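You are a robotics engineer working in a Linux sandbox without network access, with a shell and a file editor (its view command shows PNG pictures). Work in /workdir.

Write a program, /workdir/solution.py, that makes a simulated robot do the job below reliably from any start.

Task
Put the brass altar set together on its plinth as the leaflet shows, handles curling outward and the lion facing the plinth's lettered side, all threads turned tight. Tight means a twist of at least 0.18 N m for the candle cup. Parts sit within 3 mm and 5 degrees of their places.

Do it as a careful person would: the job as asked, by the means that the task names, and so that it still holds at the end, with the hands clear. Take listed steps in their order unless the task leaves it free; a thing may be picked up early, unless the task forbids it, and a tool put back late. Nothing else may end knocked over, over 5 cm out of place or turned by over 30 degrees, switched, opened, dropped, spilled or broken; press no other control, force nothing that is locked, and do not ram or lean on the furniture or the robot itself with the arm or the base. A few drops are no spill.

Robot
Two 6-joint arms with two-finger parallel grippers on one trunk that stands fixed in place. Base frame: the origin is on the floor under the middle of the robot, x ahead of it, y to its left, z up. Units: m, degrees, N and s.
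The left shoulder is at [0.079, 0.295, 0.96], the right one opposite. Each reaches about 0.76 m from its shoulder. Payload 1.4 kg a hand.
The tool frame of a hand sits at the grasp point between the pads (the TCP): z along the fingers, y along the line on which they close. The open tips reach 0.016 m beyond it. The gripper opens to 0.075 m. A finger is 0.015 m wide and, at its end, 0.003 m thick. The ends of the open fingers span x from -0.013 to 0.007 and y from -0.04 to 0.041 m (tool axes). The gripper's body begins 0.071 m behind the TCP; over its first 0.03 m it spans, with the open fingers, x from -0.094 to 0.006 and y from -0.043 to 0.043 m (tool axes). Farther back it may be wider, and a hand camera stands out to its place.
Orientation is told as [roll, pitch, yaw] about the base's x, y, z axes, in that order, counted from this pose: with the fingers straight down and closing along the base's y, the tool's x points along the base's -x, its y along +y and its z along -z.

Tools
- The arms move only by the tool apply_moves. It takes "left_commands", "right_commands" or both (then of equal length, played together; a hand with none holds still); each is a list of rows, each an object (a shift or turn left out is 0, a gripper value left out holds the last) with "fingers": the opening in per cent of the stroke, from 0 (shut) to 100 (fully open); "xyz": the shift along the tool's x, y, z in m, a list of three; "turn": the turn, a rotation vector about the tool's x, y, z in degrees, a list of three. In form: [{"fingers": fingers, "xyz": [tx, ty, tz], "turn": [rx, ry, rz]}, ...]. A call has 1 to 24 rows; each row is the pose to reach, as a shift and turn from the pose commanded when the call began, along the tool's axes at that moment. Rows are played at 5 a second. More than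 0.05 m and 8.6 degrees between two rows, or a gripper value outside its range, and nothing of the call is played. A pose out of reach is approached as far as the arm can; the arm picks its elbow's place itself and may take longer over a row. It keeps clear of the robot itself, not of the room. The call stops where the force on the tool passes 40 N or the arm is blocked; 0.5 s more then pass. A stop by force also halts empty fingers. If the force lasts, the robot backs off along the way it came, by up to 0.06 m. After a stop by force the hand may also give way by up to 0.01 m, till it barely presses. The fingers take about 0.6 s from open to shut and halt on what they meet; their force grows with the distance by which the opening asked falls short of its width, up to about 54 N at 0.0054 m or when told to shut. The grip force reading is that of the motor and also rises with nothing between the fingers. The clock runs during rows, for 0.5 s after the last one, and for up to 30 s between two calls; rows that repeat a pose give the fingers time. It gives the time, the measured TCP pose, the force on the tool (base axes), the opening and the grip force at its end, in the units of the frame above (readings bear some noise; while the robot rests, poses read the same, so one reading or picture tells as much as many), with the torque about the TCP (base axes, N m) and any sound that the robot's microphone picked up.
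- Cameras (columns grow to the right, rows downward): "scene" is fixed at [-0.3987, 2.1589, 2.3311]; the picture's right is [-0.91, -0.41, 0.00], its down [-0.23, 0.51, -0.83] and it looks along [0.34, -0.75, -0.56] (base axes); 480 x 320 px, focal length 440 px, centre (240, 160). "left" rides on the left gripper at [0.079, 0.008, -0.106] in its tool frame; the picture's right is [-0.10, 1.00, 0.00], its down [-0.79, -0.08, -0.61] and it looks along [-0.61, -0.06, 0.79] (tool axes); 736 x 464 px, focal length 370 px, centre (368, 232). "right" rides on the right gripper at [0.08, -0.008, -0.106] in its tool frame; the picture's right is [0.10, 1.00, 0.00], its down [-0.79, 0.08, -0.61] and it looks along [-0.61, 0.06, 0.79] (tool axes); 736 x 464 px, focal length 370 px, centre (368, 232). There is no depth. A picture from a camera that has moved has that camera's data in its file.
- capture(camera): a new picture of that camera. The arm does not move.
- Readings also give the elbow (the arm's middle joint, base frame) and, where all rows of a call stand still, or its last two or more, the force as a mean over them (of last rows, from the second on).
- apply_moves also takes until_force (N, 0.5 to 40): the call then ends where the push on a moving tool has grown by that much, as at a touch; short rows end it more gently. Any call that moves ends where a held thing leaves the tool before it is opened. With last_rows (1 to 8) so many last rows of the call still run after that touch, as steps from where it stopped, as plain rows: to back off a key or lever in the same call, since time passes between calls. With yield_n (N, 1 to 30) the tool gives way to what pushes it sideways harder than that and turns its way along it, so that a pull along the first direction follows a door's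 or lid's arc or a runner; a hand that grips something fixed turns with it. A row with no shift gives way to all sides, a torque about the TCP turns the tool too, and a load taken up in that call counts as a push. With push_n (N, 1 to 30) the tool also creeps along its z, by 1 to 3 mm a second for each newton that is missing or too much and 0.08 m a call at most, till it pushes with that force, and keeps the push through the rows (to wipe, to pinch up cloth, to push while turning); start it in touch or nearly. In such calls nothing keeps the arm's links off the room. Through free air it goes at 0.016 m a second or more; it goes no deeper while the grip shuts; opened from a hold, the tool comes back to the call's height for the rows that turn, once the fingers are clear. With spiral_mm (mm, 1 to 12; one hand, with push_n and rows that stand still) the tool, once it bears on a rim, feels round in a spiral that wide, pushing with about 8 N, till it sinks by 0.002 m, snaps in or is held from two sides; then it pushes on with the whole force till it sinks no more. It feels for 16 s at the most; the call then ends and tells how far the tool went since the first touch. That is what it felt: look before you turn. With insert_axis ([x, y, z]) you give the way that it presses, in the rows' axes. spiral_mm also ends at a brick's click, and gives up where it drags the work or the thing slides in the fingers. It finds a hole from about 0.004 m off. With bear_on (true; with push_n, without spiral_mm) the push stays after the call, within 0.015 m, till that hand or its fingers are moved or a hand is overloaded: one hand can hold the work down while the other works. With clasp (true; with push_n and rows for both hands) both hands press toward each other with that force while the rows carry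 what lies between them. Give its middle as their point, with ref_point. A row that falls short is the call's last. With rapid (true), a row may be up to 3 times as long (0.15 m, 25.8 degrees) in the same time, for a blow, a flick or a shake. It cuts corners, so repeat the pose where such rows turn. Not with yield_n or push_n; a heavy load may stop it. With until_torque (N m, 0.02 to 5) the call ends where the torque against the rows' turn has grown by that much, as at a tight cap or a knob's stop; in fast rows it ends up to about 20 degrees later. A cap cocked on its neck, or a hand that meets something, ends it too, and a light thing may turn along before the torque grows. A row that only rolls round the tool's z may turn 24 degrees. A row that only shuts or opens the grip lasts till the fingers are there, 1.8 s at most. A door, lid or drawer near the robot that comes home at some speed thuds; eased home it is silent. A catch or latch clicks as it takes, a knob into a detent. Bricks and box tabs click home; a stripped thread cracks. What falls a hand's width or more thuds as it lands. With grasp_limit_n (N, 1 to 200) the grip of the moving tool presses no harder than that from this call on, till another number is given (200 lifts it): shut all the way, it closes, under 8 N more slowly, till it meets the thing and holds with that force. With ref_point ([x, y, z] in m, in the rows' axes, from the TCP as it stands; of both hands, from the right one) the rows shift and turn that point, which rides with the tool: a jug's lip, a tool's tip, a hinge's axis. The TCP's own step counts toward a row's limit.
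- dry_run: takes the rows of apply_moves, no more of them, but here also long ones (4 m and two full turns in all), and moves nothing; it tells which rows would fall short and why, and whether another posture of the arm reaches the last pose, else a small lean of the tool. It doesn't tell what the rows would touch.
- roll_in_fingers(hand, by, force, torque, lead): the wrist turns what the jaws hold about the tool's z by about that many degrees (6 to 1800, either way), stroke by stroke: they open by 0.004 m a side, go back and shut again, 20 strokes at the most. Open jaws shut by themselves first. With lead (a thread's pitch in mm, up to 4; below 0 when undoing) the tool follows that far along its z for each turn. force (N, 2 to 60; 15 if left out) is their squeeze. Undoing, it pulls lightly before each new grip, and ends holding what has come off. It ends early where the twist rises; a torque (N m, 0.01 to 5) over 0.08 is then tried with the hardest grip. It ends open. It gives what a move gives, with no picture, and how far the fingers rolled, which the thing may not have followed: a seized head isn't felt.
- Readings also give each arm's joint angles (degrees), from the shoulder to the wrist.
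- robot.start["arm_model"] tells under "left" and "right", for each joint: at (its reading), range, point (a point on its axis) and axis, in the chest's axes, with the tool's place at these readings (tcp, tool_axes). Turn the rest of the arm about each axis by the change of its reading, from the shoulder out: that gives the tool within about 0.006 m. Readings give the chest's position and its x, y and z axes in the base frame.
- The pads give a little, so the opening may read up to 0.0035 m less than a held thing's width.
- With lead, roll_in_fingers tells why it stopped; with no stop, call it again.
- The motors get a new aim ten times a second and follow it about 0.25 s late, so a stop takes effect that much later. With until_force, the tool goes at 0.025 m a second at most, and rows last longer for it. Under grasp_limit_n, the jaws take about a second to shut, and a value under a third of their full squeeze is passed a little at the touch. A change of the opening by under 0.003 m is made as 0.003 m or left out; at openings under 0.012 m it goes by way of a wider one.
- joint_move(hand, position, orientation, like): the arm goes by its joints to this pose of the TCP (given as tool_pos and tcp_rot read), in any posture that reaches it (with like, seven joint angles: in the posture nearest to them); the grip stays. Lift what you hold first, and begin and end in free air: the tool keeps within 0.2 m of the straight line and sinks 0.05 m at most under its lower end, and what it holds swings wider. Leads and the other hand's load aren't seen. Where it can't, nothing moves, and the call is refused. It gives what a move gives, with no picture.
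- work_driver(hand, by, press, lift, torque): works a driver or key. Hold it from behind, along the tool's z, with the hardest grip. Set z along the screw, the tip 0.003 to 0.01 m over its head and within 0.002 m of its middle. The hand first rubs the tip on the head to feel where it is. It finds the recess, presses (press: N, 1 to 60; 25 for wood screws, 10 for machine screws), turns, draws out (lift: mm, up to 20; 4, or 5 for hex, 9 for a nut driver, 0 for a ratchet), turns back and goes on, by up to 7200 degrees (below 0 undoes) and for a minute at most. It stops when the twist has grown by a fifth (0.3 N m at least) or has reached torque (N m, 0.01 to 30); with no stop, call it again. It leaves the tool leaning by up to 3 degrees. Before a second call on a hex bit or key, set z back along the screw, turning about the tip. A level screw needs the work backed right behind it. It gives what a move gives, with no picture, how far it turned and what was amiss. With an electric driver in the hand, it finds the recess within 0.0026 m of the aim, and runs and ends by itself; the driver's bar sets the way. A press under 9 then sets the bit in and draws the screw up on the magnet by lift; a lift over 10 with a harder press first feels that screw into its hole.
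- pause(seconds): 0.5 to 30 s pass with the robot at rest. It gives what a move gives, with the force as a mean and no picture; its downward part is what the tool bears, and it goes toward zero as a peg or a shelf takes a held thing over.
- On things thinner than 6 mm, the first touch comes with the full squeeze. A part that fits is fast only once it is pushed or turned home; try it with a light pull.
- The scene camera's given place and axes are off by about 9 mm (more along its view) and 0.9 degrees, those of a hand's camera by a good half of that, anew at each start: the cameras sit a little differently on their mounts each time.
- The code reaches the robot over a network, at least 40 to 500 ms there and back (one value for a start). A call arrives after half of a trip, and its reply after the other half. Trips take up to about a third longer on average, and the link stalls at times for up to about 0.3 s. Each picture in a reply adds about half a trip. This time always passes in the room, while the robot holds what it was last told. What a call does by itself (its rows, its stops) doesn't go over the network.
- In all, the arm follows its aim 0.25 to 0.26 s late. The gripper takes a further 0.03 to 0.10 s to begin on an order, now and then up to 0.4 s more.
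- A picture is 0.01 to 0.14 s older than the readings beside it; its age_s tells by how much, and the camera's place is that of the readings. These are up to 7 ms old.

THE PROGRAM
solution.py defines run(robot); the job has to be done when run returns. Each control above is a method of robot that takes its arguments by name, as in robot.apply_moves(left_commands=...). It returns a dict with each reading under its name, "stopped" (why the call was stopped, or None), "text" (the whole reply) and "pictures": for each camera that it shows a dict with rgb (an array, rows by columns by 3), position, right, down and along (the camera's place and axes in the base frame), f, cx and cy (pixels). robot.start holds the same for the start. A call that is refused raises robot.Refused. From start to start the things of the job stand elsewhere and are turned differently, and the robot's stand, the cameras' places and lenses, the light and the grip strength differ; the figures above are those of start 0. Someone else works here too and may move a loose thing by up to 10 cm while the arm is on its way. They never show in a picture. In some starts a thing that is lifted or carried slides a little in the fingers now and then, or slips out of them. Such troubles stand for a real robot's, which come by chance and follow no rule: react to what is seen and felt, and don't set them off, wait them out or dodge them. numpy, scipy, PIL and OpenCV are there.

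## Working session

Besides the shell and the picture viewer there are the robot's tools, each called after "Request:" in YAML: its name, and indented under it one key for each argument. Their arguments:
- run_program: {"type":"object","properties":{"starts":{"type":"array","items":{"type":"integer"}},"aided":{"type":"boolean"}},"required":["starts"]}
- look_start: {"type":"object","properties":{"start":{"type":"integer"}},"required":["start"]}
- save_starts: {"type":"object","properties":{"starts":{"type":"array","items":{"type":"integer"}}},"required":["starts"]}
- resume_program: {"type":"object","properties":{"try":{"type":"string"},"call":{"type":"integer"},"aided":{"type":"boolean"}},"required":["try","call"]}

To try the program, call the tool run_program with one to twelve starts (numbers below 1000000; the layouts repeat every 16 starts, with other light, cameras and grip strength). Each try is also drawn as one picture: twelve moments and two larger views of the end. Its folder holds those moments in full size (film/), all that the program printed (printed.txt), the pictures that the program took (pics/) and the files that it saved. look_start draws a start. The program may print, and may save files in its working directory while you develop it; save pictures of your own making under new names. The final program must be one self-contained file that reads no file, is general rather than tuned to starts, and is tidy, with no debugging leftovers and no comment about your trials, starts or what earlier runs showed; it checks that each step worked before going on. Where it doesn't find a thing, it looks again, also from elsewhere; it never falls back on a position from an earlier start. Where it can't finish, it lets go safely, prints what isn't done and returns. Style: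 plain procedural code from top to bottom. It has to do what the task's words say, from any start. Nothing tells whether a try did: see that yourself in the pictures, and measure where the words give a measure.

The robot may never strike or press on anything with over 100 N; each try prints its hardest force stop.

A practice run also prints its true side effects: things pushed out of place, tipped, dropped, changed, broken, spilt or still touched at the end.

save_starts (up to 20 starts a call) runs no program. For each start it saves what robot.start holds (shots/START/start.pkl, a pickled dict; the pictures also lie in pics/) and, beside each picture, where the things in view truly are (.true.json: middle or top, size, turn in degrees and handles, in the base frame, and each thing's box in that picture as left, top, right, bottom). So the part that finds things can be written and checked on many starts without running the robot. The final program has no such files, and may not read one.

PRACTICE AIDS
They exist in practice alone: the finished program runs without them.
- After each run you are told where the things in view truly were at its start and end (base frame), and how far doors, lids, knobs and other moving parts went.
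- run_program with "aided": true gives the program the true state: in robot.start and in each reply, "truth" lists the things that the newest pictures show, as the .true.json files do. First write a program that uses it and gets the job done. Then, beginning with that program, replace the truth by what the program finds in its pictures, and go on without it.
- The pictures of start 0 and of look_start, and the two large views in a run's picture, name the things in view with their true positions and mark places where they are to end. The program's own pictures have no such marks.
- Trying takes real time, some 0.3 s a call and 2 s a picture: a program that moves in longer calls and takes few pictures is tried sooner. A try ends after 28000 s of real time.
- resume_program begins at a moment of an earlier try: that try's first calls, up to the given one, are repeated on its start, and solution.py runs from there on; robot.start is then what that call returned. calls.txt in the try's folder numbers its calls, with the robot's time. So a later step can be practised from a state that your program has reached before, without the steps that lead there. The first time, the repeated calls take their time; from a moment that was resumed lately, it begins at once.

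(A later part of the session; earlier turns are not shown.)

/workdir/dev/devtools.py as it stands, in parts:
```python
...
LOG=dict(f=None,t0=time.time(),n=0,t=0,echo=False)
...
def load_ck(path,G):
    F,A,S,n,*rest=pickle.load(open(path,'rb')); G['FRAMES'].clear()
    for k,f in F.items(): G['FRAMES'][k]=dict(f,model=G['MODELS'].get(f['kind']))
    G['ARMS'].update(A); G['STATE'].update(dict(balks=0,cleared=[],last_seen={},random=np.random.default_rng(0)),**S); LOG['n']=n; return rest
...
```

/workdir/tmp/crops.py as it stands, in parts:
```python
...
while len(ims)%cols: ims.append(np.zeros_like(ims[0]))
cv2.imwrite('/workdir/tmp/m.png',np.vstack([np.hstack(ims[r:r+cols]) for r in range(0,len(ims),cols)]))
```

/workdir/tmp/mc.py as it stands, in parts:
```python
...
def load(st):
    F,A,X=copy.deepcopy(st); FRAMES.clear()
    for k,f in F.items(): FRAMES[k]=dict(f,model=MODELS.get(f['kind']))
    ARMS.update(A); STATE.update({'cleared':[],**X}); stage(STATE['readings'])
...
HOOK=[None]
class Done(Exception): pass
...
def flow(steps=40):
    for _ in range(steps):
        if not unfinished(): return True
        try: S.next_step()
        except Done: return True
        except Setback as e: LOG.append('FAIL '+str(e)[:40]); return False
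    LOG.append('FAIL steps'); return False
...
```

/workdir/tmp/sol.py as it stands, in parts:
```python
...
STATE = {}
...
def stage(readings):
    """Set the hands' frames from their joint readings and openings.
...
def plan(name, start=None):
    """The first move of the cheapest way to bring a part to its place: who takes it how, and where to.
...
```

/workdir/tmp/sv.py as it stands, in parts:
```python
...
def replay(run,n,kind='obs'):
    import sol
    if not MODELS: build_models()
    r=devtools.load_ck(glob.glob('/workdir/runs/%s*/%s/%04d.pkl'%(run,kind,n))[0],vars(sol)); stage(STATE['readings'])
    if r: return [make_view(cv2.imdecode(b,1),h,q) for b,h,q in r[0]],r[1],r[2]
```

Request:
run_program:
  starts: [92,93,94,95,96,97,98,100,101,102,103,104]

```text
start 92: the program ran to its end; ended at 1883 s after 760 calls; force stops 0; side effects: none; picture: runs/059_start92/film.png
truly, at the start (base frame, m): wooden plinth middle [0.466, 0.085, 0.757], turned -90.0 degrees; brass censer middle [0.552, 0.439, 0.788], turned 51.0 degrees; copper ash cup middle [0.353, 0.301, 0.763], turned -13.0 degrees; lion lid middle [0.612, 0.31, 0.771], turned 89.0 degrees; curled handle middle [0.269, 0.301, 0.747], turned 2.0 degrees; brass candlestick middle [0.578, -0.272, 0.806], turned -6.0 degrees; drip pan middle [0.33, -0.191, 0.748], turned -48.0 degrees; curled handle middle [0.336, 0.43, 0.747], turned 46.0 degrees; brass candlestick middle [0.318, -0.288, 0.806], turned 174.0 degrees; drip pan middle [0.583, -0.157, 0.748], turned 83.0 degrees; candle cup middle [0.613, 0.154, 0.755], turned -95.0 degrees; candle cup middle [0.331, -0.044, 0.755], turned -79.0 degrees
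truly, at the end (base frame, m): wooden plinth middle [0.467, 0.085, 0.757], turned -90.0 degrees; brass censer middle [0.467, 0.086, 0.815], turned -90.0 degrees; copper ash cup middle [0.468, 0.086, 0.853], turned 17.0 degrees; lion lid middle [0.468, 0.086, 0.899], turned -91.0 degrees; curled handle middle [0.467, 0.031, 0.86], turned -89.0 degrees; brass candlestick middle [0.467, 0.215, 0.832], turned -2.0 degrees; drip pan middle [0.466, -0.044, 0.879], turned -24.0 degrees; curled handle middle [0.467, 0.14, 0.86], turned 89.0 degrees; brass candlestick middle [0.467, -0.045, 0.832], turned -2.0 degrees; drip pan middle [0.467, 0.215, 0.879], turned 124.0 degrees; candle cup middle [0.467, 0.215, 0.905], turned 113.0 degrees; candle cup middle [0.467, -0.045, 0.905], turned -127.0 degrees
The altar set is put together.

start 93: the program ran to its end; ended at 2615 s after 1650 calls; force stops 0; side effects: none; picture: runs/059_start93/film.png
truly, at the start (base frame, m): wooden plinth middle [0.554, 0.119, 0.757], turned -89.0 degrees; brass censer middle [0.596, 0.453, 0.788], turned 121.0 degrees; copper ash cup middle [0.433, 0.343, 0.763], turned -165.0 degrees; lion lid middle [0.676, 0.198, 0.771], turned 71.0 degrees; curled handle middle [0.362, 0.104, 0.747], turned -172.0 degrees; brass candlestick middle [0.68, -0.048, 0.806], turned 113.0 degrees; drip pan middle [0.414, -0.156, 0.748], turned 58.0 degrees; curled handle middle [0.572, -0.116, 0.747], turned -103.0 degrees; brass candlestick middle [0.568, -0.203, 0.806], turned -76.0 degrees; drip pan middle [0.484, -0.322, 0.748], turned 72.0 degrees; candle cup middle [0.424, 0.036, 0.755], turned -20.0 degrees; candle cup middle [0.398, 0.25, 0.755], turned -124.0 degrees
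truly, at the end (base frame, m): wooden plinth middle [0.554, 0.119, 0.757], turned -89.0 degrees; brass censer middle [0.555, 0.119, 0.815], turned -89.0 degrees; copper ash cup middle [0.555, 0.119, 0.853], turned -135.0 degrees; lion lid middle [0.556, 0.118, 0.899], turned -89.0 degrees; curled handle middle [0.553, 0.174, 0.86], turned 93.0 degrees; brass candlestick middle [0.552, 0.249, 0.832], turned 90.0 degrees; drip pan middle [0.552, 0.248, 0.879], turned 107.0 degrees; curled handle middle [0.556, 0.065, 0.86], turned -90.0 degrees; brass candlestick middle [0.556, -0.011, 0.832], turned 0.0 degrees; drip pan middle [0.556, -0.012, 0.879], turned -99.0 degrees; candle cup middle [0.556, -0.011, 0.905], turned -151.0 degrees; candle cup middle [0.552, 0.249, 0.905], turned 151.0 degrees
Setback: the drip pan 1 is not quite where it was
Setback: the drip pan 1 is not where it should be
Setback: the right arm was stopped: stopped in row 4 (right hand): the held thing left the tool; the commanded pose is now the measured one
The altar set is put together.

start 94: the program ran to its end; ended at 1928 s after 930 calls; force stops 0; side effects: none; picture: runs/059_start94/film.png
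truly, at the start (base frame, m): wooden plinth middle [0.505, 0.2, 0.757], turned -90.0 degrees; brass censer middle [0.687, 0.551, 0.788], turned 150.0 degrees; copper ash cup middle [0.669, 0.269, 0.763], turned 162.0 degrees; lion lid middle [0.504, 0.451, 0.771], turned 103.0 degrees; curled handle middle [0.411, 0.28, 0.747], turned 170.0 degrees; brass candlestick middle [0.571, -0.034, 0.806], turned -77.0 degrees; drip pan middle [0.658, 0.095, 0.748], turned 154.0 degrees; curled handle middle [0.363, 0.02, 0.747], turned 41.0 degrees; brass candlestick middle [0.434, -0.199, 0.806], turned 113.0 degrees; drip pan middle [0.45, -0.087, 0.748], turned -147.0 degrees; candle cup middle [0.344, 0.13, 0.755], turned 130.0 degrees; candle cup middle [0.354, -0.133, 0.755], turned -90.0 degrees
truly, at the end (base frame, m): wooden plinth middle [0.505, 0.2, 0.757], turned -90.0 degrees; brass censer middle [0.504, 0.201, 0.815], turned -90.0 degrees; copper ash cup middle [0.504, 0.2, 0.853], turned 146.0 degrees; lion lid middle [0.504, 0.2, 0.899], turned -90.0 degrees; curled handle middle [0.505, 0.257, 0.86], turned 90.0 degrees; brass candlestick middle [0.505, 0.33, 0.832], turned -92.0 degrees; drip pan middle [0.506, 0.33, 0.879], turned -104.0 degrees; curled handle middle [0.504, 0.146, 0.86], turned -90.0 degrees; brass candlestick middle [0.505, 0.07, 0.832], turned 89.0 degrees; drip pan middle [0.505, 0.07, 0.879], turned -140.0 degrees; candle cup middle [0.505, 0.33, 0.905], turned 152.0 degrees; candle cup middle [0.505, 0.07, 0.905], turned -141.0 degrees
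Setback: the censer is not where it should be
Setback: the left arm was stopped on its way: stopped in row 9 (left hand): the held thing left the tool; the commanded pose is now the measured one
The altar set is put together.

start 95: the program ran to its end; ended at 2595 s after 1243 calls; force stops 0; side effects: none; picture: runs/059_start95/film.png
truly, at the start (base frame, m): wooden plinth middle [0.499, 0.133, 0.757], turned -90.0 degrees; copper ash cup middle [0.359, 0.339, 0.763], turned 4.0 degrees; lion lid middle [0.53, 0.493, 0.771], turned 65.0 degrees; curled handle middle [0.468, -0.093, 0.747], turned 64.0 degrees; brass candlestick middle [0.536, -0.212, 0.806], turned 149.0 degrees; drip pan middle [0.396, -0.194, 0.748], turned 18.0 degrees; curled handle middle [0.609, 0.164, 0.747], turned 0.0 degrees; brass candlestick middle [0.495, -0.316, 0.806], turned 14.0 degrees; drip pan middle [0.353, 0.016, 0.748], turned 112.0 degrees; candle cup middle [0.602, 0.035, 0.755], turned 99.0 degrees; candle cup middle [0.381, -0.088, 0.755], turned 77.0 degrees
truly, at the end (base frame, m): wooden plinth middle [0.499, 0.133, 0.757], turned -90.0 degrees; brass censer middle [0.5, 0.133, 0.815], turned -90.0 degrees; copper ash cup middle [0.499, 0.133, 0.853], turned 19.0 degrees; lion lid middle [0.498, 0.133, 0.899], turned -92.0 degrees; curled handle middle [0.5, 0.078, 0.86], turned -90.0 degrees; brass candlestick middle [0.498, 0.263, 0.832], turned 179.0 degrees; drip pan middle [0.5, 0.004, 0.879], turned -29.0 degrees; curled handle middle [0.5, 0.187, 0.86], turned 90.0 degrees; brass candlestick middle [0.5, 0.003, 0.832], turned -91.0 degrees; drip pan middle [0.498, 0.263, 0.879], turned -144.0 degrees; candle cup middle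 [0.498, 0.263, 0.905], turned 126.0 degrees; candle cup middle [0.5, 0.003, 0.905], turned 143.0 degrees
Setback: the lid does not go into its place
Setback: the lid does not go into its place
The altar set is put together.

start 96: the program ran to its end; ended at 2025 s after 1031 calls; force stops 0; side effects: none; picture: runs/059_start96/film.png
truly, at the start (base frame, m): wooden plinth middle [0.576, 0.152, 0.757], turned -89.0 degrees; brass censer middle [0.651, 0.491, 0.788], turned -75.0 degrees; copper ash cup middle [0.366, 0.229, 0.763], turned -4.0 degrees; lion lid middle [0.491, 0.389, 0.771], turned -2.0 degrees; curled handle middle [0.533, 0.549, 0.747], turned -100.0 degrees; brass candlestick middle [0.612, -0.145, 0.806], turned -150.0 degrees; drip pan middle [0.501, -0.122, 0.748], turned 55.0 degrees; curled handle middle [0.446, 0.278, 0.747], turned 55.0 degrees; brass candlestick middle [0.518, -0.218, 0.806], turned 90.0 degrees; drip pan middle [0.397, 0.007, 0.748], turned -169.0 degrees; candle cup middle [0.359, 0.375, 0.755], turned -83.0 degrees; candle cup middle [0.743, 0.092, 0.755], turned 85.0 degrees
truly, at the end (base frame, m): wooden plinth middle [0.576, 0.152, 0.757], turned -89.0 degrees; brass censer middle [0.576, 0.152, 0.815], turned -90.0 degrees; copper ash cup middle [0.576, 0.153, 0.853], turned 57.0 degrees; lion lid middle [0.576, 0.153, 0.899], turned -91.0 degrees; curled handle middle [0.576, 0.206, 0.86], turned 90.0 degrees; brass candlestick middle [0.574, 0.282, 0.832], turned 179.0 degrees; drip pan middle [0.578, 0.022, 0.879], turned 69.0 degrees; curled handle middle [0.576, 0.097, 0.86], turned -90.0 degrees; brass candlestick middle [0.578, 0.022, 0.832], turned 89.0 degrees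; drip pan middle [0.575, 0.283, 0.879], turned -172.0 degrees; candle cup middle [0.574, 0.282, 0.905], turned 172.0 degrees; candle cup middle [0.578, 0.022, 0.905], turned -180.0 degrees
The altar set is put together.

start 97: the program ran to its end; ended at 2009 s after 948 calls; force stops 0; side effects: none; picture: runs/059_start97/film.png
truly, at the start (base frame, m): wooden plinth middle [0.555, 0.2, 0.757], turned -90.0 degrees; brass censer middle [0.632, 0.504, 0.788], turned 140.0 degrees; copper ash cup middle [0.362, 0.433, 0.763], turned 94.0 degrees; lion lid middle [0.454, 0.47, 0.771], turned 132.0 degrees; curled handle middle [0.46, 0.215, 0.747], turned 50.0 degrees; brass candlestick middle [0.702, -0.014, 0.806], turned -130.0 degrees; drip pan middle [0.447, -0.091, 0.748], turned -89.0 degrees; curled handle middle [0.352, 0.346, 0.747], turned -129.0 degrees; brass candlestick middle [0.703, -0.19, 0.806], turned 5.0 degrees; drip pan middle [0.423, 0.013, 0.748], turned 24.0 degrees; candle cup middle [0.459, 0.12, 0.755], turned 176.0 degrees; candle cup middle [0.447, 0.351, 0.755], turned 156.0 degrees
truly, at the end (base frame, m): wooden plinth middle [0.556, 0.2, 0.757], turned -90.0 degrees; brass censer middle [0.556, 0.2, 0.815], turned -91.0 degrees; copper ash cup middle [0.556, 0.2, 0.853], turned 109.0 degrees; lion lid middle [0.556, 0.2, 0.899], turned -92.0 degrees; curled handle middle [0.555, 0.145, 0.86], turned -91.0 degrees; brass candlestick middle [0.556, 0.33, 0.832], turned -92.0 degrees; drip pan middle [0.555, 0.071, 0.879], turned -77.0 degrees; curled handle middle [0.556, 0.255, 0.86], turned 90.0 degrees; brass candlestick middle [0.555, 0.07, 0.832], turned -2.0 degrees; drip pan middle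 [0.557, 0.33, 0.879], turned 53.0 degrees; candle cup middle [0.555, 0.07, 0.905], turned -136.0 degrees; candle cup middle [0.556, 0.33, 0.905], turned 154.0 degrees
Setback: the handle 1 is not where it should be
Setback: the handle 1 cannot be found
The altar set is put together.

start 98: the program ran to its end; ended at 1442 s after 732 calls; force stops 0; side effects: none; picture: runs/059_start98/film.png
truly, at the start (base frame, m): wooden plinth middle [0.528, 0.021, 0.757], turned -90.0 degrees; brass censer middle [0.597, 0.304, 0.788], turned -102.0 degrees; copper ash cup middle [0.698, 0.071, 0.763], turned 158.0 degrees; lion lid middle [0.486, 0.383, 0.771], turned -107.0 degrees; curled handle middle [0.368, 0.083, 0.747], turned 157.0 degrees; brass candlestick middle [0.662, -0.047, 0.806], turned 53.0 degrees; drip pan middle [0.579, -0.316, 0.748], turned -99.0 degrees; curled handle middle [0.402, -0.097, 0.747], turned -102.0 degrees; brass candlestick middle [0.723, -0.246, 0.806], turned -12.0 degrees; drip pan middle [0.469, -0.306, 0.748], turned -19.0 degrees; candle cup middle [0.465, 0.241, 0.755], turned 86.0 degrees; candle cup middle [0.476, -0.206, 0.755], turned 34.0 degrees
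truly, at the end (base frame, m): wooden plinth middle [0.528, 0.021, 0.757], turned -91.0 degrees; brass censer middle [0.528, 0.021, 0.815], turned -90.0 degrees; copper ash cup middle [0.528, 0.022, 0.853], turned 159.0 degrees; lion lid middle [0.529, 0.022, 0.899], turned -91.0 degrees; curled handle middle [0.528, 0.078, 0.86], turned 90.0 degrees; brass candlestick middle [0.53, 0.151, 0.832], turned -2.0 degrees; drip pan middle [0.527, -0.109, 0.879], turned -100.0 degrees; curled handle middle [0.528, -0.034, 0.86], turned -91.0 degrees; brass candlestick middle [0.527, -0.109, 0.832], turned -2.0 degrees; drip pan middle [0.53, 0.151, 0.879], turned 68.0 degrees; candle cup middle [0.53, 0.151, 0.905], turned 144.0 degrees; candle cup middle [0.527, -0.109, 0.905], turned -109.0 degrees
The altar set is put together.

start 100: the program ran to its end; ended at 1614 s after 835 calls; force stops 0; side effects: none; picture: runs/059_start100/film.png
truly, at the start (base frame, m): wooden plinth middle [0.513, 0.109, 0.757], turned -89.0 degrees; brass censer middle [0.539, 0.453, 0.788], turned 166.0 degrees; copper ash cup middle [0.332, 0.264, 0.763], turned 176.0 degrees; lion lid middle [0.386, 0.364, 0.771], turned -177.0 degrees; curled handle middle [0.337, 0.004, 0.747], turned -13.0 degrees; brass candlestick middle [0.544, -0.147, 0.806], turned 108.0 degrees; drip pan middle [0.681, -0.011, 0.748], turned -126.0 degrees; curled handle middle [0.451, -0.203, 0.747], turned 142.0 degrees; brass candlestick middle [0.534, -0.312, 0.806], turned 158.0 degrees; drip pan middle [0.698, -0.289, 0.748], turned 59.0 degrees; candle cup middle [0.412, 0.075, 0.755], turned -68.0 degrees; candle cup middle [0.401, -0.114, 0.755], turned 108.0 degrees
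truly, at the end (base frame, m): wooden plinth middle [0.513, 0.109, 0.757], turned -89.0 degrees; brass censer middle [0.513, 0.109, 0.815], turned -91.0 degrees; copper ash cup middle [0.514, 0.109, 0.853], turned -140.0 degrees; lion lid middle [0.514, 0.109, 0.899], turned -91.0 degrees; curled handle middle [0.514, 0.164, 0.86], turned 90.0 degrees; brass candlestick middle [0.512, 0.239, 0.832], turned 89.0 degrees; drip pan middle [0.512, 0.24, 0.879], turned -7.0 degrees; curled handle middle [0.513, 0.053, 0.86], turned -91.0 degrees; brass candlestick middle [0.515, -0.021, 0.832], turned 179.0 degrees; drip pan middle [0.515, -0.021, 0.879], turned 87.0 degrees; candle cup middle [0.512, 0.239, 0.905], turned 101.0 degrees; candle cup middle [0.515, -0.021, 0.905], turned -160.0 degrees
The altar set is put together.

start 101: the program ran to its end; ended at 1756 s after 858 calls; force stops 0; side effects: none; picture: runs/059_start101/film.png
truly, at the start (base frame, m): wooden plinth middle [0.533, 0.098, 0.757], turned -89.0 degrees; brass censer middle [0.532, 0.377, 0.788], turned -17.0 degrees; copper ash cup middle [0.43, 0.523, 0.763], turned 133.0 degrees; lion lid middle [0.412, 0.359, 0.771], turned -166.0 degrees; curled handle middle [0.409, -0.027, 0.747], turned 59.0 degrees; brass candlestick middle [0.697, -0.05, 0.806], turned 10.0 degrees; drip pan middle [0.388, -0.275, 0.748], turned -180.0 degrees; curled handle middle [0.412, 0.06, 0.747], turned 98.0 degrees; brass candlestick middle [0.708, 0.078, 0.806], turned -117.0 degrees; drip pan middle [0.534, -0.261, 0.748], turned -10.0 degrees; candle cup middle [0.654, -0.134, 0.755], turned 77.0 degrees; candle cup middle [0.56, -0.372, 0.755], turned 62.0 degrees
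truly, at the end (base frame, m): wooden plinth middle [0.533, 0.098, 0.757], turned -90.0 degrees; brass censer middle [0.532, 0.098, 0.815], turned -90.0 degrees; copper ash cup middle [0.533, 0.099, 0.853], turned 119.0 degrees; lion lid middle [0.533, 0.099, 0.899], turned -90.0 degrees; curled handle middle [0.533, 0.043, 0.86], turned -90.0 degrees; brass candlestick middle [0.534, -0.032, 0.832], turned -1.0 degrees; drip pan middle [0.534, -0.032, 0.879], turned -105.0 degrees; curled handle middle [0.532, 0.152, 0.86], turned 90.0 degrees; brass candlestick middle [0.532, 0.228, 0.832], turned -91.0 degrees; drip pan middle [0.532, 0.228, 0.879], turned 50.0 degrees; candle cup middle [0.532, 0.228, 0.905], turned -26.0 degrees; candle cup middle [0.534, -0.032, 0.905], turned -158.0 degrees
Setback: the handle 2 does not sit well
The altar set is put together.

start 102: the program ran to its end; ended at 1792 s after 821 calls; force stops 0; side effects: none; picture: runs/059_start102/film.png
truly, at the start (base frame, m): wooden plinth middle [0.555, 0.15, 0.757], turned -90.0 degrees; brass censer middle [0.707, 0.246, 0.788], turned 42.0 degrees; copper ash cup middle [0.426, 0.348, 0.763], turned 47.0 degrees; lion lid middle [0.401, 0.48, 0.771], turned 133.0 degrees; curled handle middle [0.633, 0.454, 0.747], turned -50.0 degrees; brass candlestick middle [0.666, -0.132, 0.806], turned -152.0 degrees; drip pan middle [0.516, -0.314, 0.748], turned 91.0 degrees; curled handle middle [0.41, -0.073, 0.747], turned 175.0 degrees; brass candlestick middle [0.621, -0.238, 0.806], turned 10.0 degrees; drip pan middle [0.5, -0.143, 0.748], turned 118.0 degrees; candle cup middle [0.447, 0.174, 0.755], turned 37.0 degrees; candle cup middle [0.463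, 0.269, 0.755], turned 8.0 degrees
truly, at the end (base frame, m): wooden plinth middle [0.555, 0.15, 0.757], turned -90.0 degrees; brass censer middle [0.555, 0.15, 0.815], turned -90.0 degrees; copper ash cup middle [0.555, 0.15, 0.853], turned -30.0 degrees; lion lid middle [0.555, 0.151, 0.899], turned -91.0 degrees; curled handle middle [0.555, 0.205, 0.86], turned 90.0 degrees; brass candlestick middle [0.555, 0.28, 0.832], turned 178.0 degrees; drip pan middle [0.555, 0.02, 0.879], turned 162.0 degrees; curled handle middle [0.555, 0.096, 0.86], turned -90.0 degrees; brass candlestick middle [0.555, 0.02, 0.832], turned -2.0 degrees; drip pan middle [0.556, 0.28, 0.879], turned 156.0 degrees; candle cup middle [0.555, 0.02, 0.905], turned -175.0 degrees; candle cup middle [0.555, 0.28, 0.905], turned -128.0 degrees
The altar set is put together.

start 103: the program ran to its end; ended at 1911 s after 919 calls; force stops 0; side effects: none; picture: runs/059_start103/film.png
truly, at the start (base frame, m): wooden plinth middle [0.625, 0.071, 0.757], turned -105.0 degrees; brass censer middle [0.484, 0.435, 0.788], turned -174.0 degrees; copper ash cup middle [0.32, 0.285, 0.763], turned -56.0 degrees; lion lid middle [0.416, 0.289, 0.771], turned -161.0 degrees; curled handle middle [0.561, 0.336, 0.747], turned -62.0 degrees; brass candlestick middle [0.612, -0.173, 0.806], turned 24.0 degrees; drip pan middle [0.378, -0.159, 0.748], turned 6.0 degrees; curled handle middle [0.38, -0.008, 0.747], turned 133.0 degrees; brass candlestick middle [0.604, -0.334, 0.806], turned -141.0 degrees; drip pan middle [0.399, -0.436, 0.748], turned -165.0 degrees; candle cup middle [0.404, 0.08, 0.755], turned 166.0 degrees; candle cup middle [0.524, -0.226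, 0.755], turned 140.0 degrees
truly, at the end (base frame, m): wooden plinth middle [0.625, 0.071, 0.757], turned -105.0 degrees; brass censer middle [0.625, 0.072, 0.815], turned -105.0 degrees; copper ash cup middle [0.626, 0.073, 0.853], turned -11.0 degrees; lion lid middle [0.625, 0.073, 0.899], turned -104.0 degrees; curled handle middle [0.639, 0.125, 0.86], turned 76.0 degrees; brass candlestick middle [0.658, 0.197, 0.832], turned 74.0 degrees; drip pan middle [0.658, 0.197, 0.879], turned 50.0 degrees; curled handle middle [0.611, 0.019, 0.86], turned -105.0 degrees; brass candlestick middle [0.592, -0.054, 0.832], turned -106.0 degrees; drip pan middle [0.592, -0.055, 0.879], turned -175.0 degrees; candle cup middle [0.658, 0.197, 0.905], turned -173.0 degrees; candle cup middle [0.592, -0.054, 0.905], turned 157.0 degrees
Setback: the censer is not where it should be
Setback: the left arm was stopped on its way: stopped in row 8 (left hand): the held thing left the tool; the commanded pose is now the measured one
The altar set is put together.

start 104: the program ran to its end; ended at 2519 s after 1165 calls; force stops 0; side effects: none; picture: runs/059_start104/film.png
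truly, at the start (base frame, m): wooden plinth middle [0.436, 0.21, 0.757], turned -98.0 degrees; brass censer middle [0.554, 0.508, 0.788], turned -140.0 degrees; copper ash cup middle [0.273, 0.394, 0.763], turned 53.0 degrees; lion lid middle [0.351, 0.52, 0.771], turned 126.0 degrees; curled handle middle [0.307, 0.318, 0.75], turned -144.0 degrees; brass candlestick middle [0.629, 0.006, 0.806], turned -154.0 degrees; drip pan middle [0.3, -0.111, 0.748], turned 82.0 degrees; curled handle middle [0.273, 0.498, 0.747], turned -6.0 degrees; brass candlestick middle [0.534, -0.117, 0.806], turned 93.0 degrees; drip pan middle [0.44, -0.054, 0.748], turned 18.0 degrees; candle cup middle [0.595, 0.246, 0.755], turned 102.0 degrees; candle cup middle [0.292, 0.071, 0.755], turned 61.0 degrees
truly, at the end (base frame, m): wooden plinth middle [0.436, 0.21, 0.757], turned -98.0 degrees; brass censer middle [0.437, 0.21, 0.815], turned -98.0 degrees; copper ash cup middle [0.437, 0.21, 0.853], turned 42.0 degrees; lion lid middle [0.437, 0.209, 0.899], turned -99.0 degrees; curled handle middle [0.429, 0.157, 0.86], turned -98.0 degrees; brass candlestick middle [0.455, 0.339, 0.832], turned 170.0 degrees; drip pan middle [0.417, 0.082, 0.879], turned 118.0 degrees; curled handle middle [0.445, 0.265, 0.86], turned 81.0 degrees; brass candlestick middle [0.417, 0.081, 0.832], turned 170.0 degrees; drip pan middle [0.455, 0.338, 0.879], turned 39.0 degrees; candle cup middle [0.455, 0.339, 0.905], turned 176.0 degrees; candle cup middle [0.417, 0.081, 0.905], turned 104.0 degrees
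Setback: the handle 2 cannot be brought to its place from where it seems to be
The altar set is put together.
```

```bash
cd /workdir; grep -h -A1 "PLACED handle" runs/05[16]_*/trace.txt runs/04[478]_*/trace.txt | grep misfit | sed 's/[][]/ /g' | awk '{print $6,$7,$8,$9,$10, sqrt($7*$7+$8*$8+$9*$9)}' | sort -k6 -n -r | head -14; grep -h -A1 "PLACED handle" runs/05[16]_*/trace.txt runs/04[478]_*/trace.txt | grep -c misfit; sed -n '/^PLACES/,/^}/p;/^def handle_solids/,/^$/p;/^def censer_solids/,/^$/p' solution.py; ls shots | head -3; python3 -c "
import json,glob
f=glob.glob('shots/*/pics/*.true.json')[0]; print(json.dumps(json.load(open(f)))[:500])"
```

```text
2 -0.26 2.23 0.95 2.26 2.43783
1 -0.48 -2.32 0.53 2.10 2.42769
1 -0.35 -2.11 0.78 2.78 2.27662
1 -0.22 -2.2 0.44 2.24 2.25433
1 -0.1 -2.11 0.5 2.84 2.17074
1 -0.05 -2.1 0.23 1.45 2.11315
1 -0.24 -1.97 0.71 2.22 2.10775
2 0.48 1.97 0.44 2.64 2.07483
2 -0.18 1.19 1.57 2.60 1.97823
2 -0.16 1.26 1.49 1.28 1.95788
2 -1.21 -0.6 1.36 1.47 1.91669
1 -0.26 -1.73 0.72 1.92 1.8918
2 0.5 -1.06 1.35 1.50 1.78776
2 0.44 -0.68 1.46 1.23 1.66961
108
def censer_solids():
    body = [(0, 22), (16, 22.5)] + curve([(25, 26), (31, 31), (38.2, 38), (42, 46), (43.7, 52.2)]) + \
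        [(44.5, 53.2), (44.5, 54.6)] + curve([(43.7, 55.5), (41.1, 63), (36.4, 70), (27.7, 77.4)]) + \
        [(27.7, 94.4), (29, 95.9), (29, 97), (24.5, 97), (23.3, 92), (23.3, 51.5), (0, 51.5)]
    socket = [(-7, 47.8), (0, 47.8), (0, SOCKET_TOP), (-1.7, SOCKET_TOP), (-3.1, 62.5), (-3.1, 51), (-7, 51)]
    leg = [(0, 0), (3.6, 0)] + curve([(6, 2), (5.9, 6), (5.2, 12), (4.9, 18), (5.7, 24), (8.1, 30)]) + [(0, 36)]
    return [lathe(body)] + [moulding(rectangle(7.4, 7.4), socket, shift(x)) for x in (-SOCKET_X, SOCKET_X)] + \
        [lathe(leg, turn("z", a) @ shift(32), 24) for a in LEG_HEADINGS]

def handle_solids():
    """The curl points along +x."""
    inner = [(4.1, 15.1), (3.4, 30.1), (-3.5, 48.2), (-2.3, 63.2), (4.6, 74.5), (15.8, 77.5)]
    outer = [(14.7, 83.2), (0.6, 79.9), (-8.6, 65.4), (-9.7, 48.3), (-2.9, 30.1), (-4.1, 15.1)]
    return [moulding(inner + outer, slab(-7, 7), turn("x", 90)),
            lathe([(0, -7.5), (5.6, -7.5), (5.6, 7.5), (0, 7.5)], turn("x", 90) @ shift(15.6, 77.2), 32),
            moulding(rectangle(4.1, 4), [(-3, 0), (-0.9, 0), (0, 1.5), (0, 16), (-3, 16)])]

PLACES = {
    "censer": ("plinth", shift(z=PLINTH_TOP * MM), 0.006),
    "ash cup": ("censer", shift(z=0.063), 0.034),
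    "handle 1": ("censer", shift(0.0494, 0, 0.051), 0.015),
    "handle 2": ("censer", shift(-0.0494, 0, 0.051) @ turn("z", 180), 0.015),
    "lid": ("ash cup", shift(z=0.038), 0.008),
    "candlestick 1": ("plinth", shift(0.13, 0, PLINTH_TOP * MM), 0.007),
    "candlestick 2": ("plinth", shift(-0.13, 0, PLINTH_TOP * MM), 0.007),
    "drip pan 1": ("candlestick 1", shift(z=0.1042), 0.027),
    "drip pan 2": ("candlestick 2", shift(z=0.1042), 0.027),
    "candle cup 1": ("candlestick 1", shift(z=0.1202), 0.011),
    "candle cup 2": ("candlestick 2", shift(z=0.1202), 0.011),
}
0
1
10
{"time_s": 0.0, "things": [{"name": "wooden plinth", "centre": [0.505, 0.15, 0.757], "size": [0.35, 0.11, 0.034], "yaw": -90.0, "tilt": 0, "foot_top_z": [0.74, 0.774], "box": [165, 135, 255, 167]}, {"name": "brass censer", "centre": [0.659, 0.326, 0.788], "size": [0.114, 0.087, 0.097], "yaw": -81.0, "tilt": 0, "foot_top_z": [0.74, 0.837], "box": [161, 98, 190, 119]}, {"name": "copper ash cup", "centre": [0.51, 0.418, 0.763], "size": [0.058, 0.058, 0.046], "yaw": -8.0, "tilt": 0, "foot_top_z": [0
```

```bash
cd /workdir && for s in 93 95 104; do echo == $s; python3 - <<EOF
import re
rows=[l.split() for l in open('runs/059_start$s/calls.txt') if re.match(r'\d+ ',l)]
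caps=[(int(r[0]),float(r[1])) for r in rows if r[3]=='capture']
# long stretches without a picture
print([(a[0],b[0]-a[0],round(a[1])) for a,b in zip(caps,caps[1:]) if b[0]-a[0]>24])
print(len(caps),len(rows))
EOF
ls runs/059_start$s/film | tr '\n' ' '; echo; done; head -5 runs/059_start93/calls.txt
```

```text
== 93
[(1412, 78, 1924), (1548, 72, 2302)]
331 1650
00_0s.png 01_77s.png 02_160s.png 03_250s.png 04_389s.png 05_598s.png 06_912s.png 07_1124s.png 08_1386s.png 09_1707s.png 10_2343s.png 11_2615s.png 
== 95
[(1001, 82, 1846), (1145, 68, 2262)]
298 1243
00_0s.png 01_80s.png 02_132s.png 03_236s.png 04_394s.png 05_627s.png 06_874s.png 07_1138s.png 08_1405s.png 09_1732s.png 10_2141s.png 11_2595s.png 
== 104
[(207, 34, 372), (949, 68, 1826), (1076, 59, 2224)]
286 1165
00_0s.png 01_82s.png 02_145s.png 03_235s.png 04_369s.png 05_592s.png 06_853s.png 07_1135s.png 08_1396s.png 09_1729s.png 10_2132s.png 11_2519s.png 
1 7.3 s apply_moves
2 8.3 s apply_moves
3 11.6 s apply_moves
4 13.2 s apply_moves
5 13.5 s capture
```

```bash
cd /workdir && cat > tmp/pm.py <<'EOF'
# montage of a run's own pictures: pm.py RUN idx,idx,... | a:b:step  cols scale
import sys,glob,cv2,numpy as np,os
d=sorted(glob.glob('/workdir/runs/%s*'%sys.argv[1]))[0]
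fs=sorted([f for f in glob.glob(d+'/pics/*.png') if 'scene' not in f],key=lambda f:int(os.path.basename(f).split('_')[0]))
a,b,s=map(int,sys.argv[2].split(':')); sel=fs[a:b:s]; cols=int(sys.argv[3]); sc=float(sys.argv[4]); ims=[]
for f in sel:
    im=cv2.resize(cv2.imread(f)[::-1,::-1],None,fx=sc,fy=sc,interpolation=cv2.INTER_AREA); cv2.putText(im,'%d %s'%(fs.index(f),os.path.basename(f)[:-4]),(3,im.shape[0]-5),0,0.45,(0,0,255),1); ims.append(im)
while len(ims)%cols: ims.append(np.zeros_like(ims[0]))
cv2.imwrite('/workdir/tmp/m.png',np.vstack([np.hstack(ims[r:r+cols]) for r in range(0,len(ims),cols)])); print(len(fs),len(sel))
EOF
python3 tmp/pm.py 059_start93 20:320:6 8 0.26; cp tmp/m.png tmp/m1.png; python3 tmp/pm.py 059_start95 60:252:4 8 0.26
```

```text
333 50
300 48
```

View /workdir/tmp/m1.png

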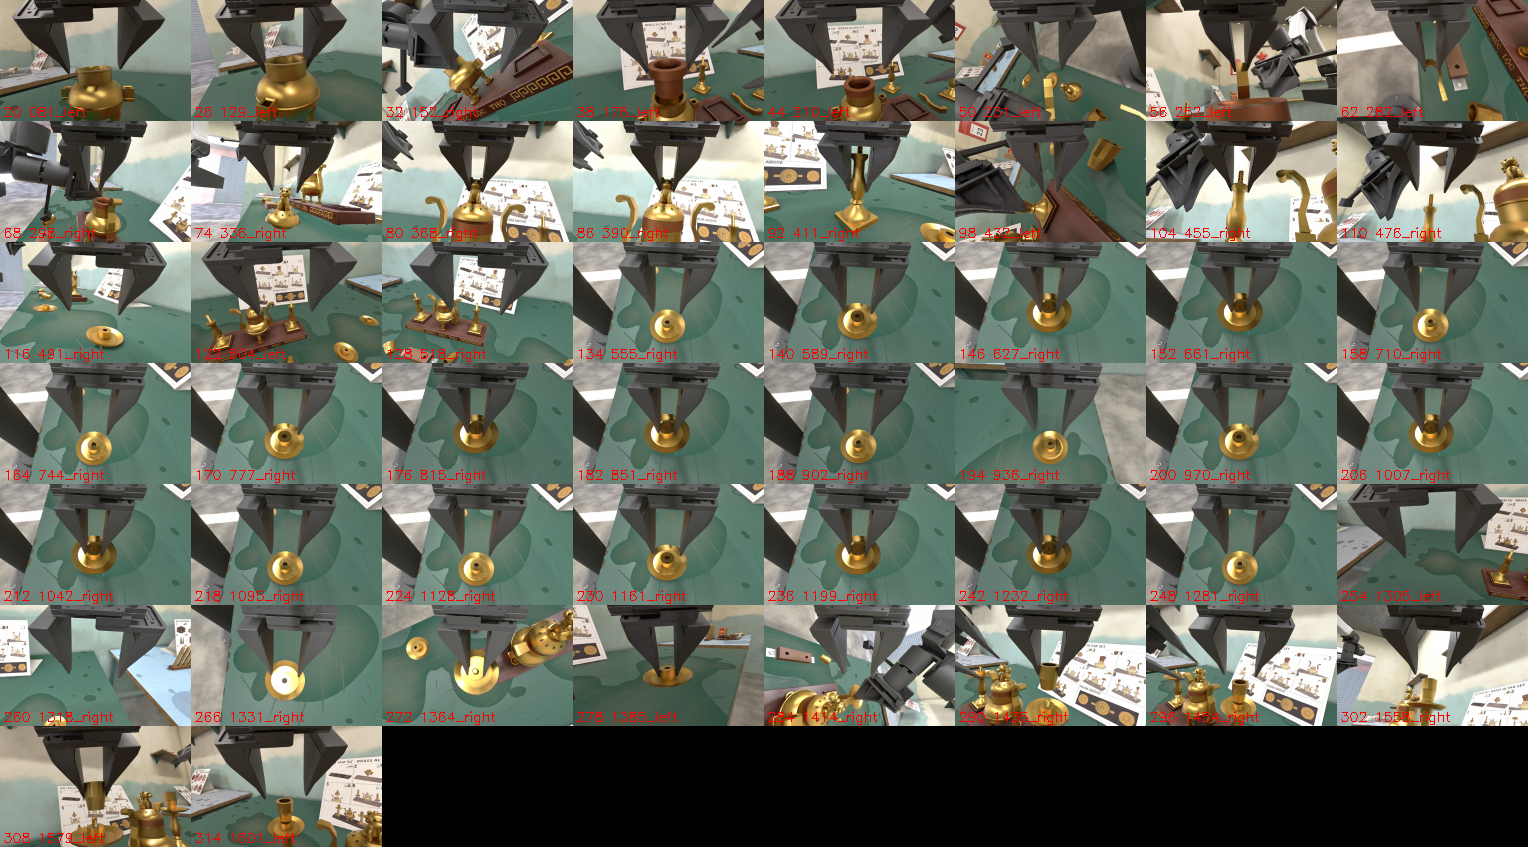

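View /workdir/tmp/m.png

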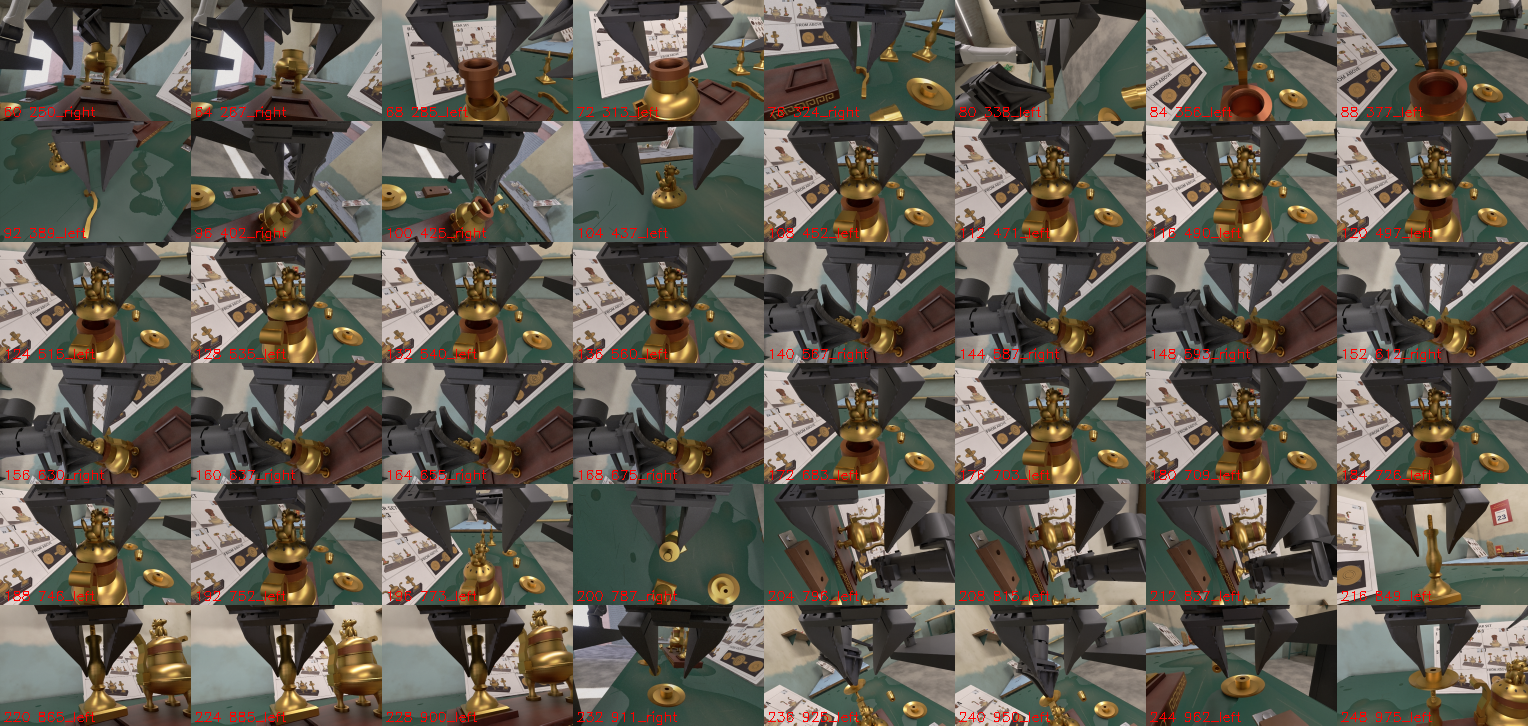

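```bash
cd /workdir && python3 - <<'EOF'
import glob,os,json,cv2,numpy as np
fs=sorted([f for f in glob.glob('runs/059_start93/pics/*.png') if 'scene' not in f],key=lambda f:int(os.path.basename(f).split('_')[0]))
for k in list(range(113,118))+list(range(130,142))+[194,195,196,266]:
    j=json.load(open(fs[k][:-4]+'.json')); print(k,os.path.basename(fs[k]),np.round(j['position'],3),np.round(j['along'],2))
ims=[cv2.resize(cv2.imread(fs[k])[::-1,::-1],None,fx=0.7,fy=0.7,interpolation=cv2.INTER_AREA) for k in (116,266,272,275,290,331)]
cv2.imwrite('tmp/m.png',np.vstack([np.hstack(ims[:3]),np.hstack(ims[3:])]))
EOF
grep -E "MOVE|CK" runs/051_start77/trace.txt | sed -n 12,40p; grep -n "def headings" -A8 dev/*.py | cut -c1-170; grep -n "def lay_down" -A12 dev/*.py | cut -c1-170
```

```text
113 486_right.png [ 0.404 -0.505  0.845] [ 0.48  0.85 -0.2 ]
114 487_right.png [ 0.404 -0.505  0.845] [ 0.48  0.85 -0.2 ]
115 490_left.png [0.127 0.478 1.099] [ 0.68  0.35 -0.65]
116 491_right.png [ 0.405 -0.505  0.845] [ 0.48  0.86 -0.2 ]
117 494_left.png [0.166 0.456 1.113] [ 0.57  0.02 -0.82]
130 524_right.png [ 0.498 -0.291  0.894] [ 0.08 -0.62 -0.78]
131 532_right.png [ 0.497 -0.29   0.888] [ 0.07 -0.62 -0.78]
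132 535_right.png [ 0.432 -0.43   0.892] [ 0.12  0.6  -0.79]
133 552_right.png [ 0.435 -0.43   0.924] [ 0.11  0.6  -0.79]
134 555_right.png [ 0.434 -0.429  0.925] [ 0.12  0.6  -0.79]
135 557_right.png [ 0.435 -0.429  0.897] [ 0.12  0.6  -0.79]
136 565_right.png [ 0.436 -0.429  0.89 ] [ 0.12  0.61 -0.78]
137 567_right.png [ 0.434 -0.429  0.889] [ 0.11  0.61 -0.79]
138 584_right.png [ 0.434 -0.429  0.923] [ 0.12  0.61 -0.78]
139 587_right.png [ 0.434 -0.43   0.924] [ 0.12  0.61 -0.78]
140 589_right.png [ 0.434 -0.43   0.897] [ 0.12  0.61 -0.78]
141 595_right.png [ 0.436 -0.429  0.892] [ 0.11  0.6  -0.79]
194 936_right.png [ 0.436 -0.271  0.925] [ 0.1  -0.62 -0.78]
195 938_right.png [ 0.435 -0.271  0.895] [ 0.1  -0.62 -0.78]
196 944_right.png [ 0.435 -0.271  0.89 ] [ 0.09 -0.62 -0.78]
266 1331_right.png [ 0.448 -0.33   0.915] [-0.03  0.06 -1.  ]
[207 311 1141] MOVE handle 1 left place 0.36 15.00 43.15 69.81
[239 354 1269] CK handle 2
[239 354 1270] MOVE handle 2 left table 3.32 8.00 1.35 1.19
[277 408 1367] CK handle 2
[277 408 1370] MOVE handle 2 left place 1.64 9.00 10.08 80.15
[324 477 1546] CK lid
[324 477 1547] MOVE lid left place 1.12 58.00 30.00 29.88
[362 542 1685] CK candlestick 1
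[362 542 1686] MOVE candlestick 1 right place 0.53 25.00 40.02 40.00
[400 606 1839] CK candlestick 2
[400 606 1839] MOVE candlestick 2 right place 1.27 24.00 79.86 80.00
[490 750 2202] CK drip pan 1
[490 750 2202] MOVE drip pan 1 right place 0.31 23.80 40.42 40.18
[503 776 2242] SETBACK the right arm was stopped on its way: stopped in row 13 (right hand): the held thing left the tool; the commanded pose is now the measured one
[503 776 2242] CK drip pan 1
[534 813 2336] CK drip pan 1
[534 813 2336] MOVE drip pan 1 right place 0.31 23.80 40.00 39.89
[578 892 2514] CK drip pan 2
[578 892 2514] MOVE drip pan 2 left place 0.28 23.80 35.00 35.09
[625 961 2689] CK candle cup 1
[625 961 2691] MOVE candle cup 1 right place 0.29 29.50 34.42 44.74
[665 1031 2853] CK candle cup 1
[770 1354 3710] CK candle cup 2
[770 1354 3711] MOVE candle cup 2 left place 0.29 29.50 19.58 60.05
[809 1409 3843] CK candle cup 2
dev/p2_shapes.py:135:def headings(kind, rest, step=15):
dev/p2_shapes.py-136-    """A rest pose turned about the vertical, in all the ways that differ."""
dev/p2_shapes.py-137-    return turn("z", np.arange(0, 360 / (FOLDS[kind] if abs(rest[2, 2]) > 0.99 else 1), step)) @ rest
dev/p2_shapes.py-138-
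dev/p2_shapes.py-139-
dev/p2_shapes.py-140-def rest_poses(kind):
dev/p2_shapes.py-141-    """The poses in which a part lies still on a level surface, with its centre over the origin."""
dev/p2_shapes.py-142-    centre = MODELS[kind]["centre"]
dev/p2_shapes.py-143-    planes = ConvexHull(MODELS[kind]["hull"] - centre).equations
dev/p6_scene.py:245:def lay_down(name):
dev/p6_scene.py-246-    """Take a part to lie exactly in its nearest rest pose on the table, if it is close to that."""
dev/p6_scene.py-247-    T, model = world(name), FRAMES[name]["model"]
dev/p6_scene.py-248-    rest = max(model["rests"], key=lambda rest: (symmetries(PARTS[name])[:, :3, :3] @ rest[2, :3] @ T[2, :3]).max())
dev/p6_scene.py-249-    down = max(symmetries(PARTS[name])[:, :3, :3] @ rest[2, :3], key=lambda down: down @ T[2, :3])
dev/p6_scene.py-250-    centre, height = apply(T, model["centre"]), table_height() + apply(rest, model["centre"])[2]
dev/p6_scene.py-251-    if down @ T[2, :3] > np.cos(np.radians(12)) and abs(centre[2] - height) < 0.008 and with_riders(name) == [name]:
dev/p6_scene.py-252-        R = Rotation.align_vectors([UP], [T[:3, :3] @ down])[0].as_matrix() @ T[:3, :3]
dev/p6_scene.py-253-        put(name, pose(R, np.r_[centre[:2], height] - R @ model["centre"]), "table")
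dev/p6_scene.py-254-
dev/p6_scene.py-255-
dev/p6_scene.py-256-def known():
dev/p6_scene.py-257-    return [name for name in PARTS if name in FRAMES]
```

View /workdir/tmp/m.png

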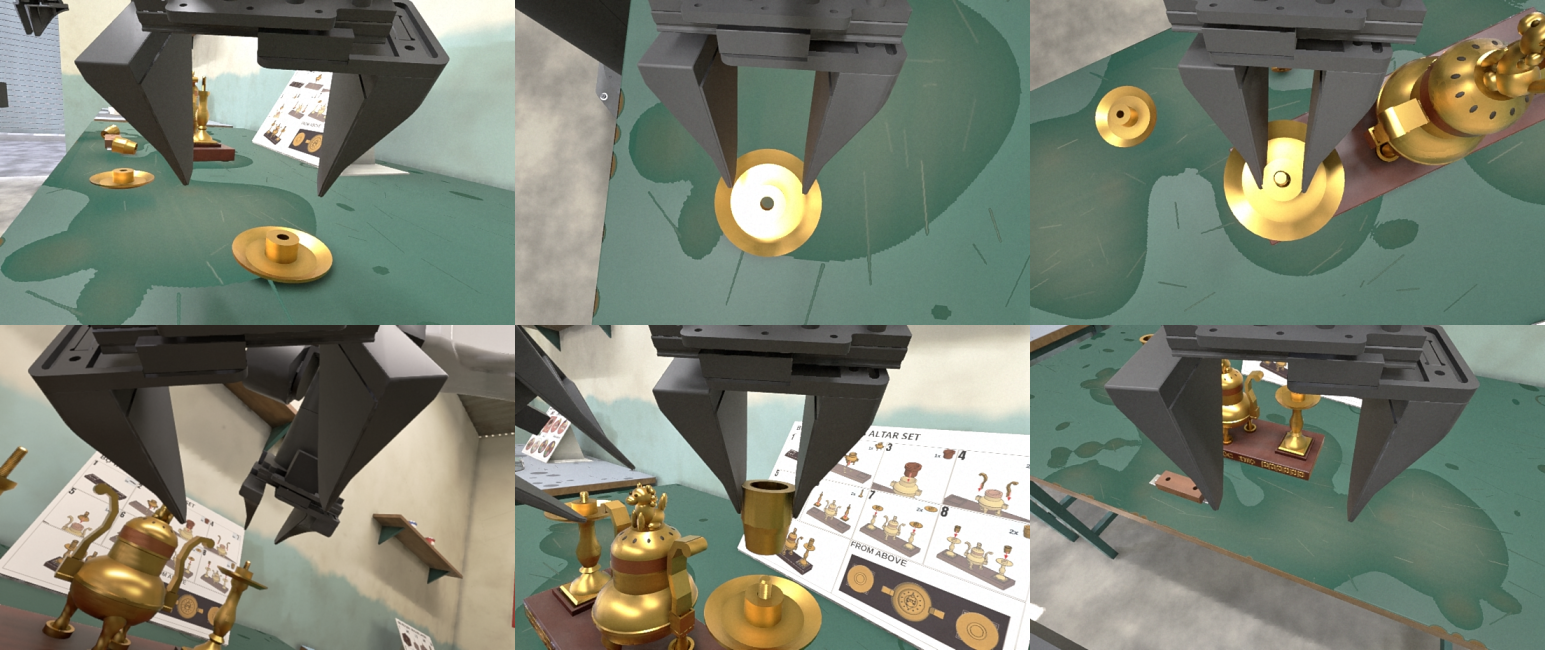

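```bash
cd /workdir && cat > tmp/t60.py <<'EOF'
import sys; sys.path.insert(0,'tmp')
from mc import *
devtools.load_ck('runs/051_start77/ck/0490.pkl',vars(S)); stage(STATE['readings']); STATE['failures']=[]; STATE.setdefault('set_down',[])
n='drip pan 1'; m=plan(n); print(m['to'],m['cost'])
STATE['failures']+=[(n,m['grip']['hand'],m['grip']['listed'])]*2
def hook(x,m):
    if x!=n: raise Done()
    if 'excuse' in vars(S): S.excuse(x)
HOOK[0]=hook; flow(6); print(' '.join(LOG))
EOF
cp tmp/sol.py tmp/sol_b.py; grep -c trace tmp/sol_b.py; SOL=tmp/sol_b.py python3 tmp/t60.py; python3 - <<'EOF'
import glob,os,json,cv2,numpy as np
fs=sorted([f for f in glob.glob('/workdir/runs/059_start95/pics/*.png') if 'scene' not in f],key=lambda f:int(os.path.basename(f).split('_')[0]))
print([(k,os.path.basename(fs[k])[:-4]) for k in range(104,124)],[(k,os.path.basename(fs[k])[:-4]) for k in range(190,200)])
def crop(k,c,h=90,w=110): 
    im=cv2.imread(fs[k])[::-1,::-1]; im=cv2.resize(im[c[1]-h:c[1]+h,c[0]-w:c[0]+w],None,fx=2.3,fy=2.3,interpolation=cv2.INTER_CUBIC); im=np.clip(im*1.4,0,255).astype(np.uint8); cv2.putText(im,str(k),(3,20),0,0.7,(0,0,255),2); return im
L=[crop(k,(368,250)) for k in (112,118,194)]; R=[crop(k,(410,290)) for k in (113,119,195)]
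cv2.imwrite('/workdir/tmp/m.png',np.vstack([np.hstack(L),np.hstack(R)]))
EOF
```

```text
32
place 0.31264798582030096
pan1:R1.2>p
[(104, '437_left'), (105, '444_left'), (106, '449_left'), (107, '450_right'), (108, '452_left'), (109, '453_right'), (110, '467_left'), (111, '468_right'), (112, '471_left'), (113, '472_right'), (114, '474_left'), (115, '475_right'), (116, '490_left'), (117, '491_right'), (118, '493_left'), (119, '494_right'), (120, '497_left'), (121, '498_right'), (122, '512_left'), (123, '513_right')] [(190, '749_left'), (191, '750_right'), (192, '752_left'), (193, '753_right'), (194, '768_left'), (195, '769_right'), (196, '773_left'), (197, '774_right'), (198, '779_right'), (199, '781_right')]
```

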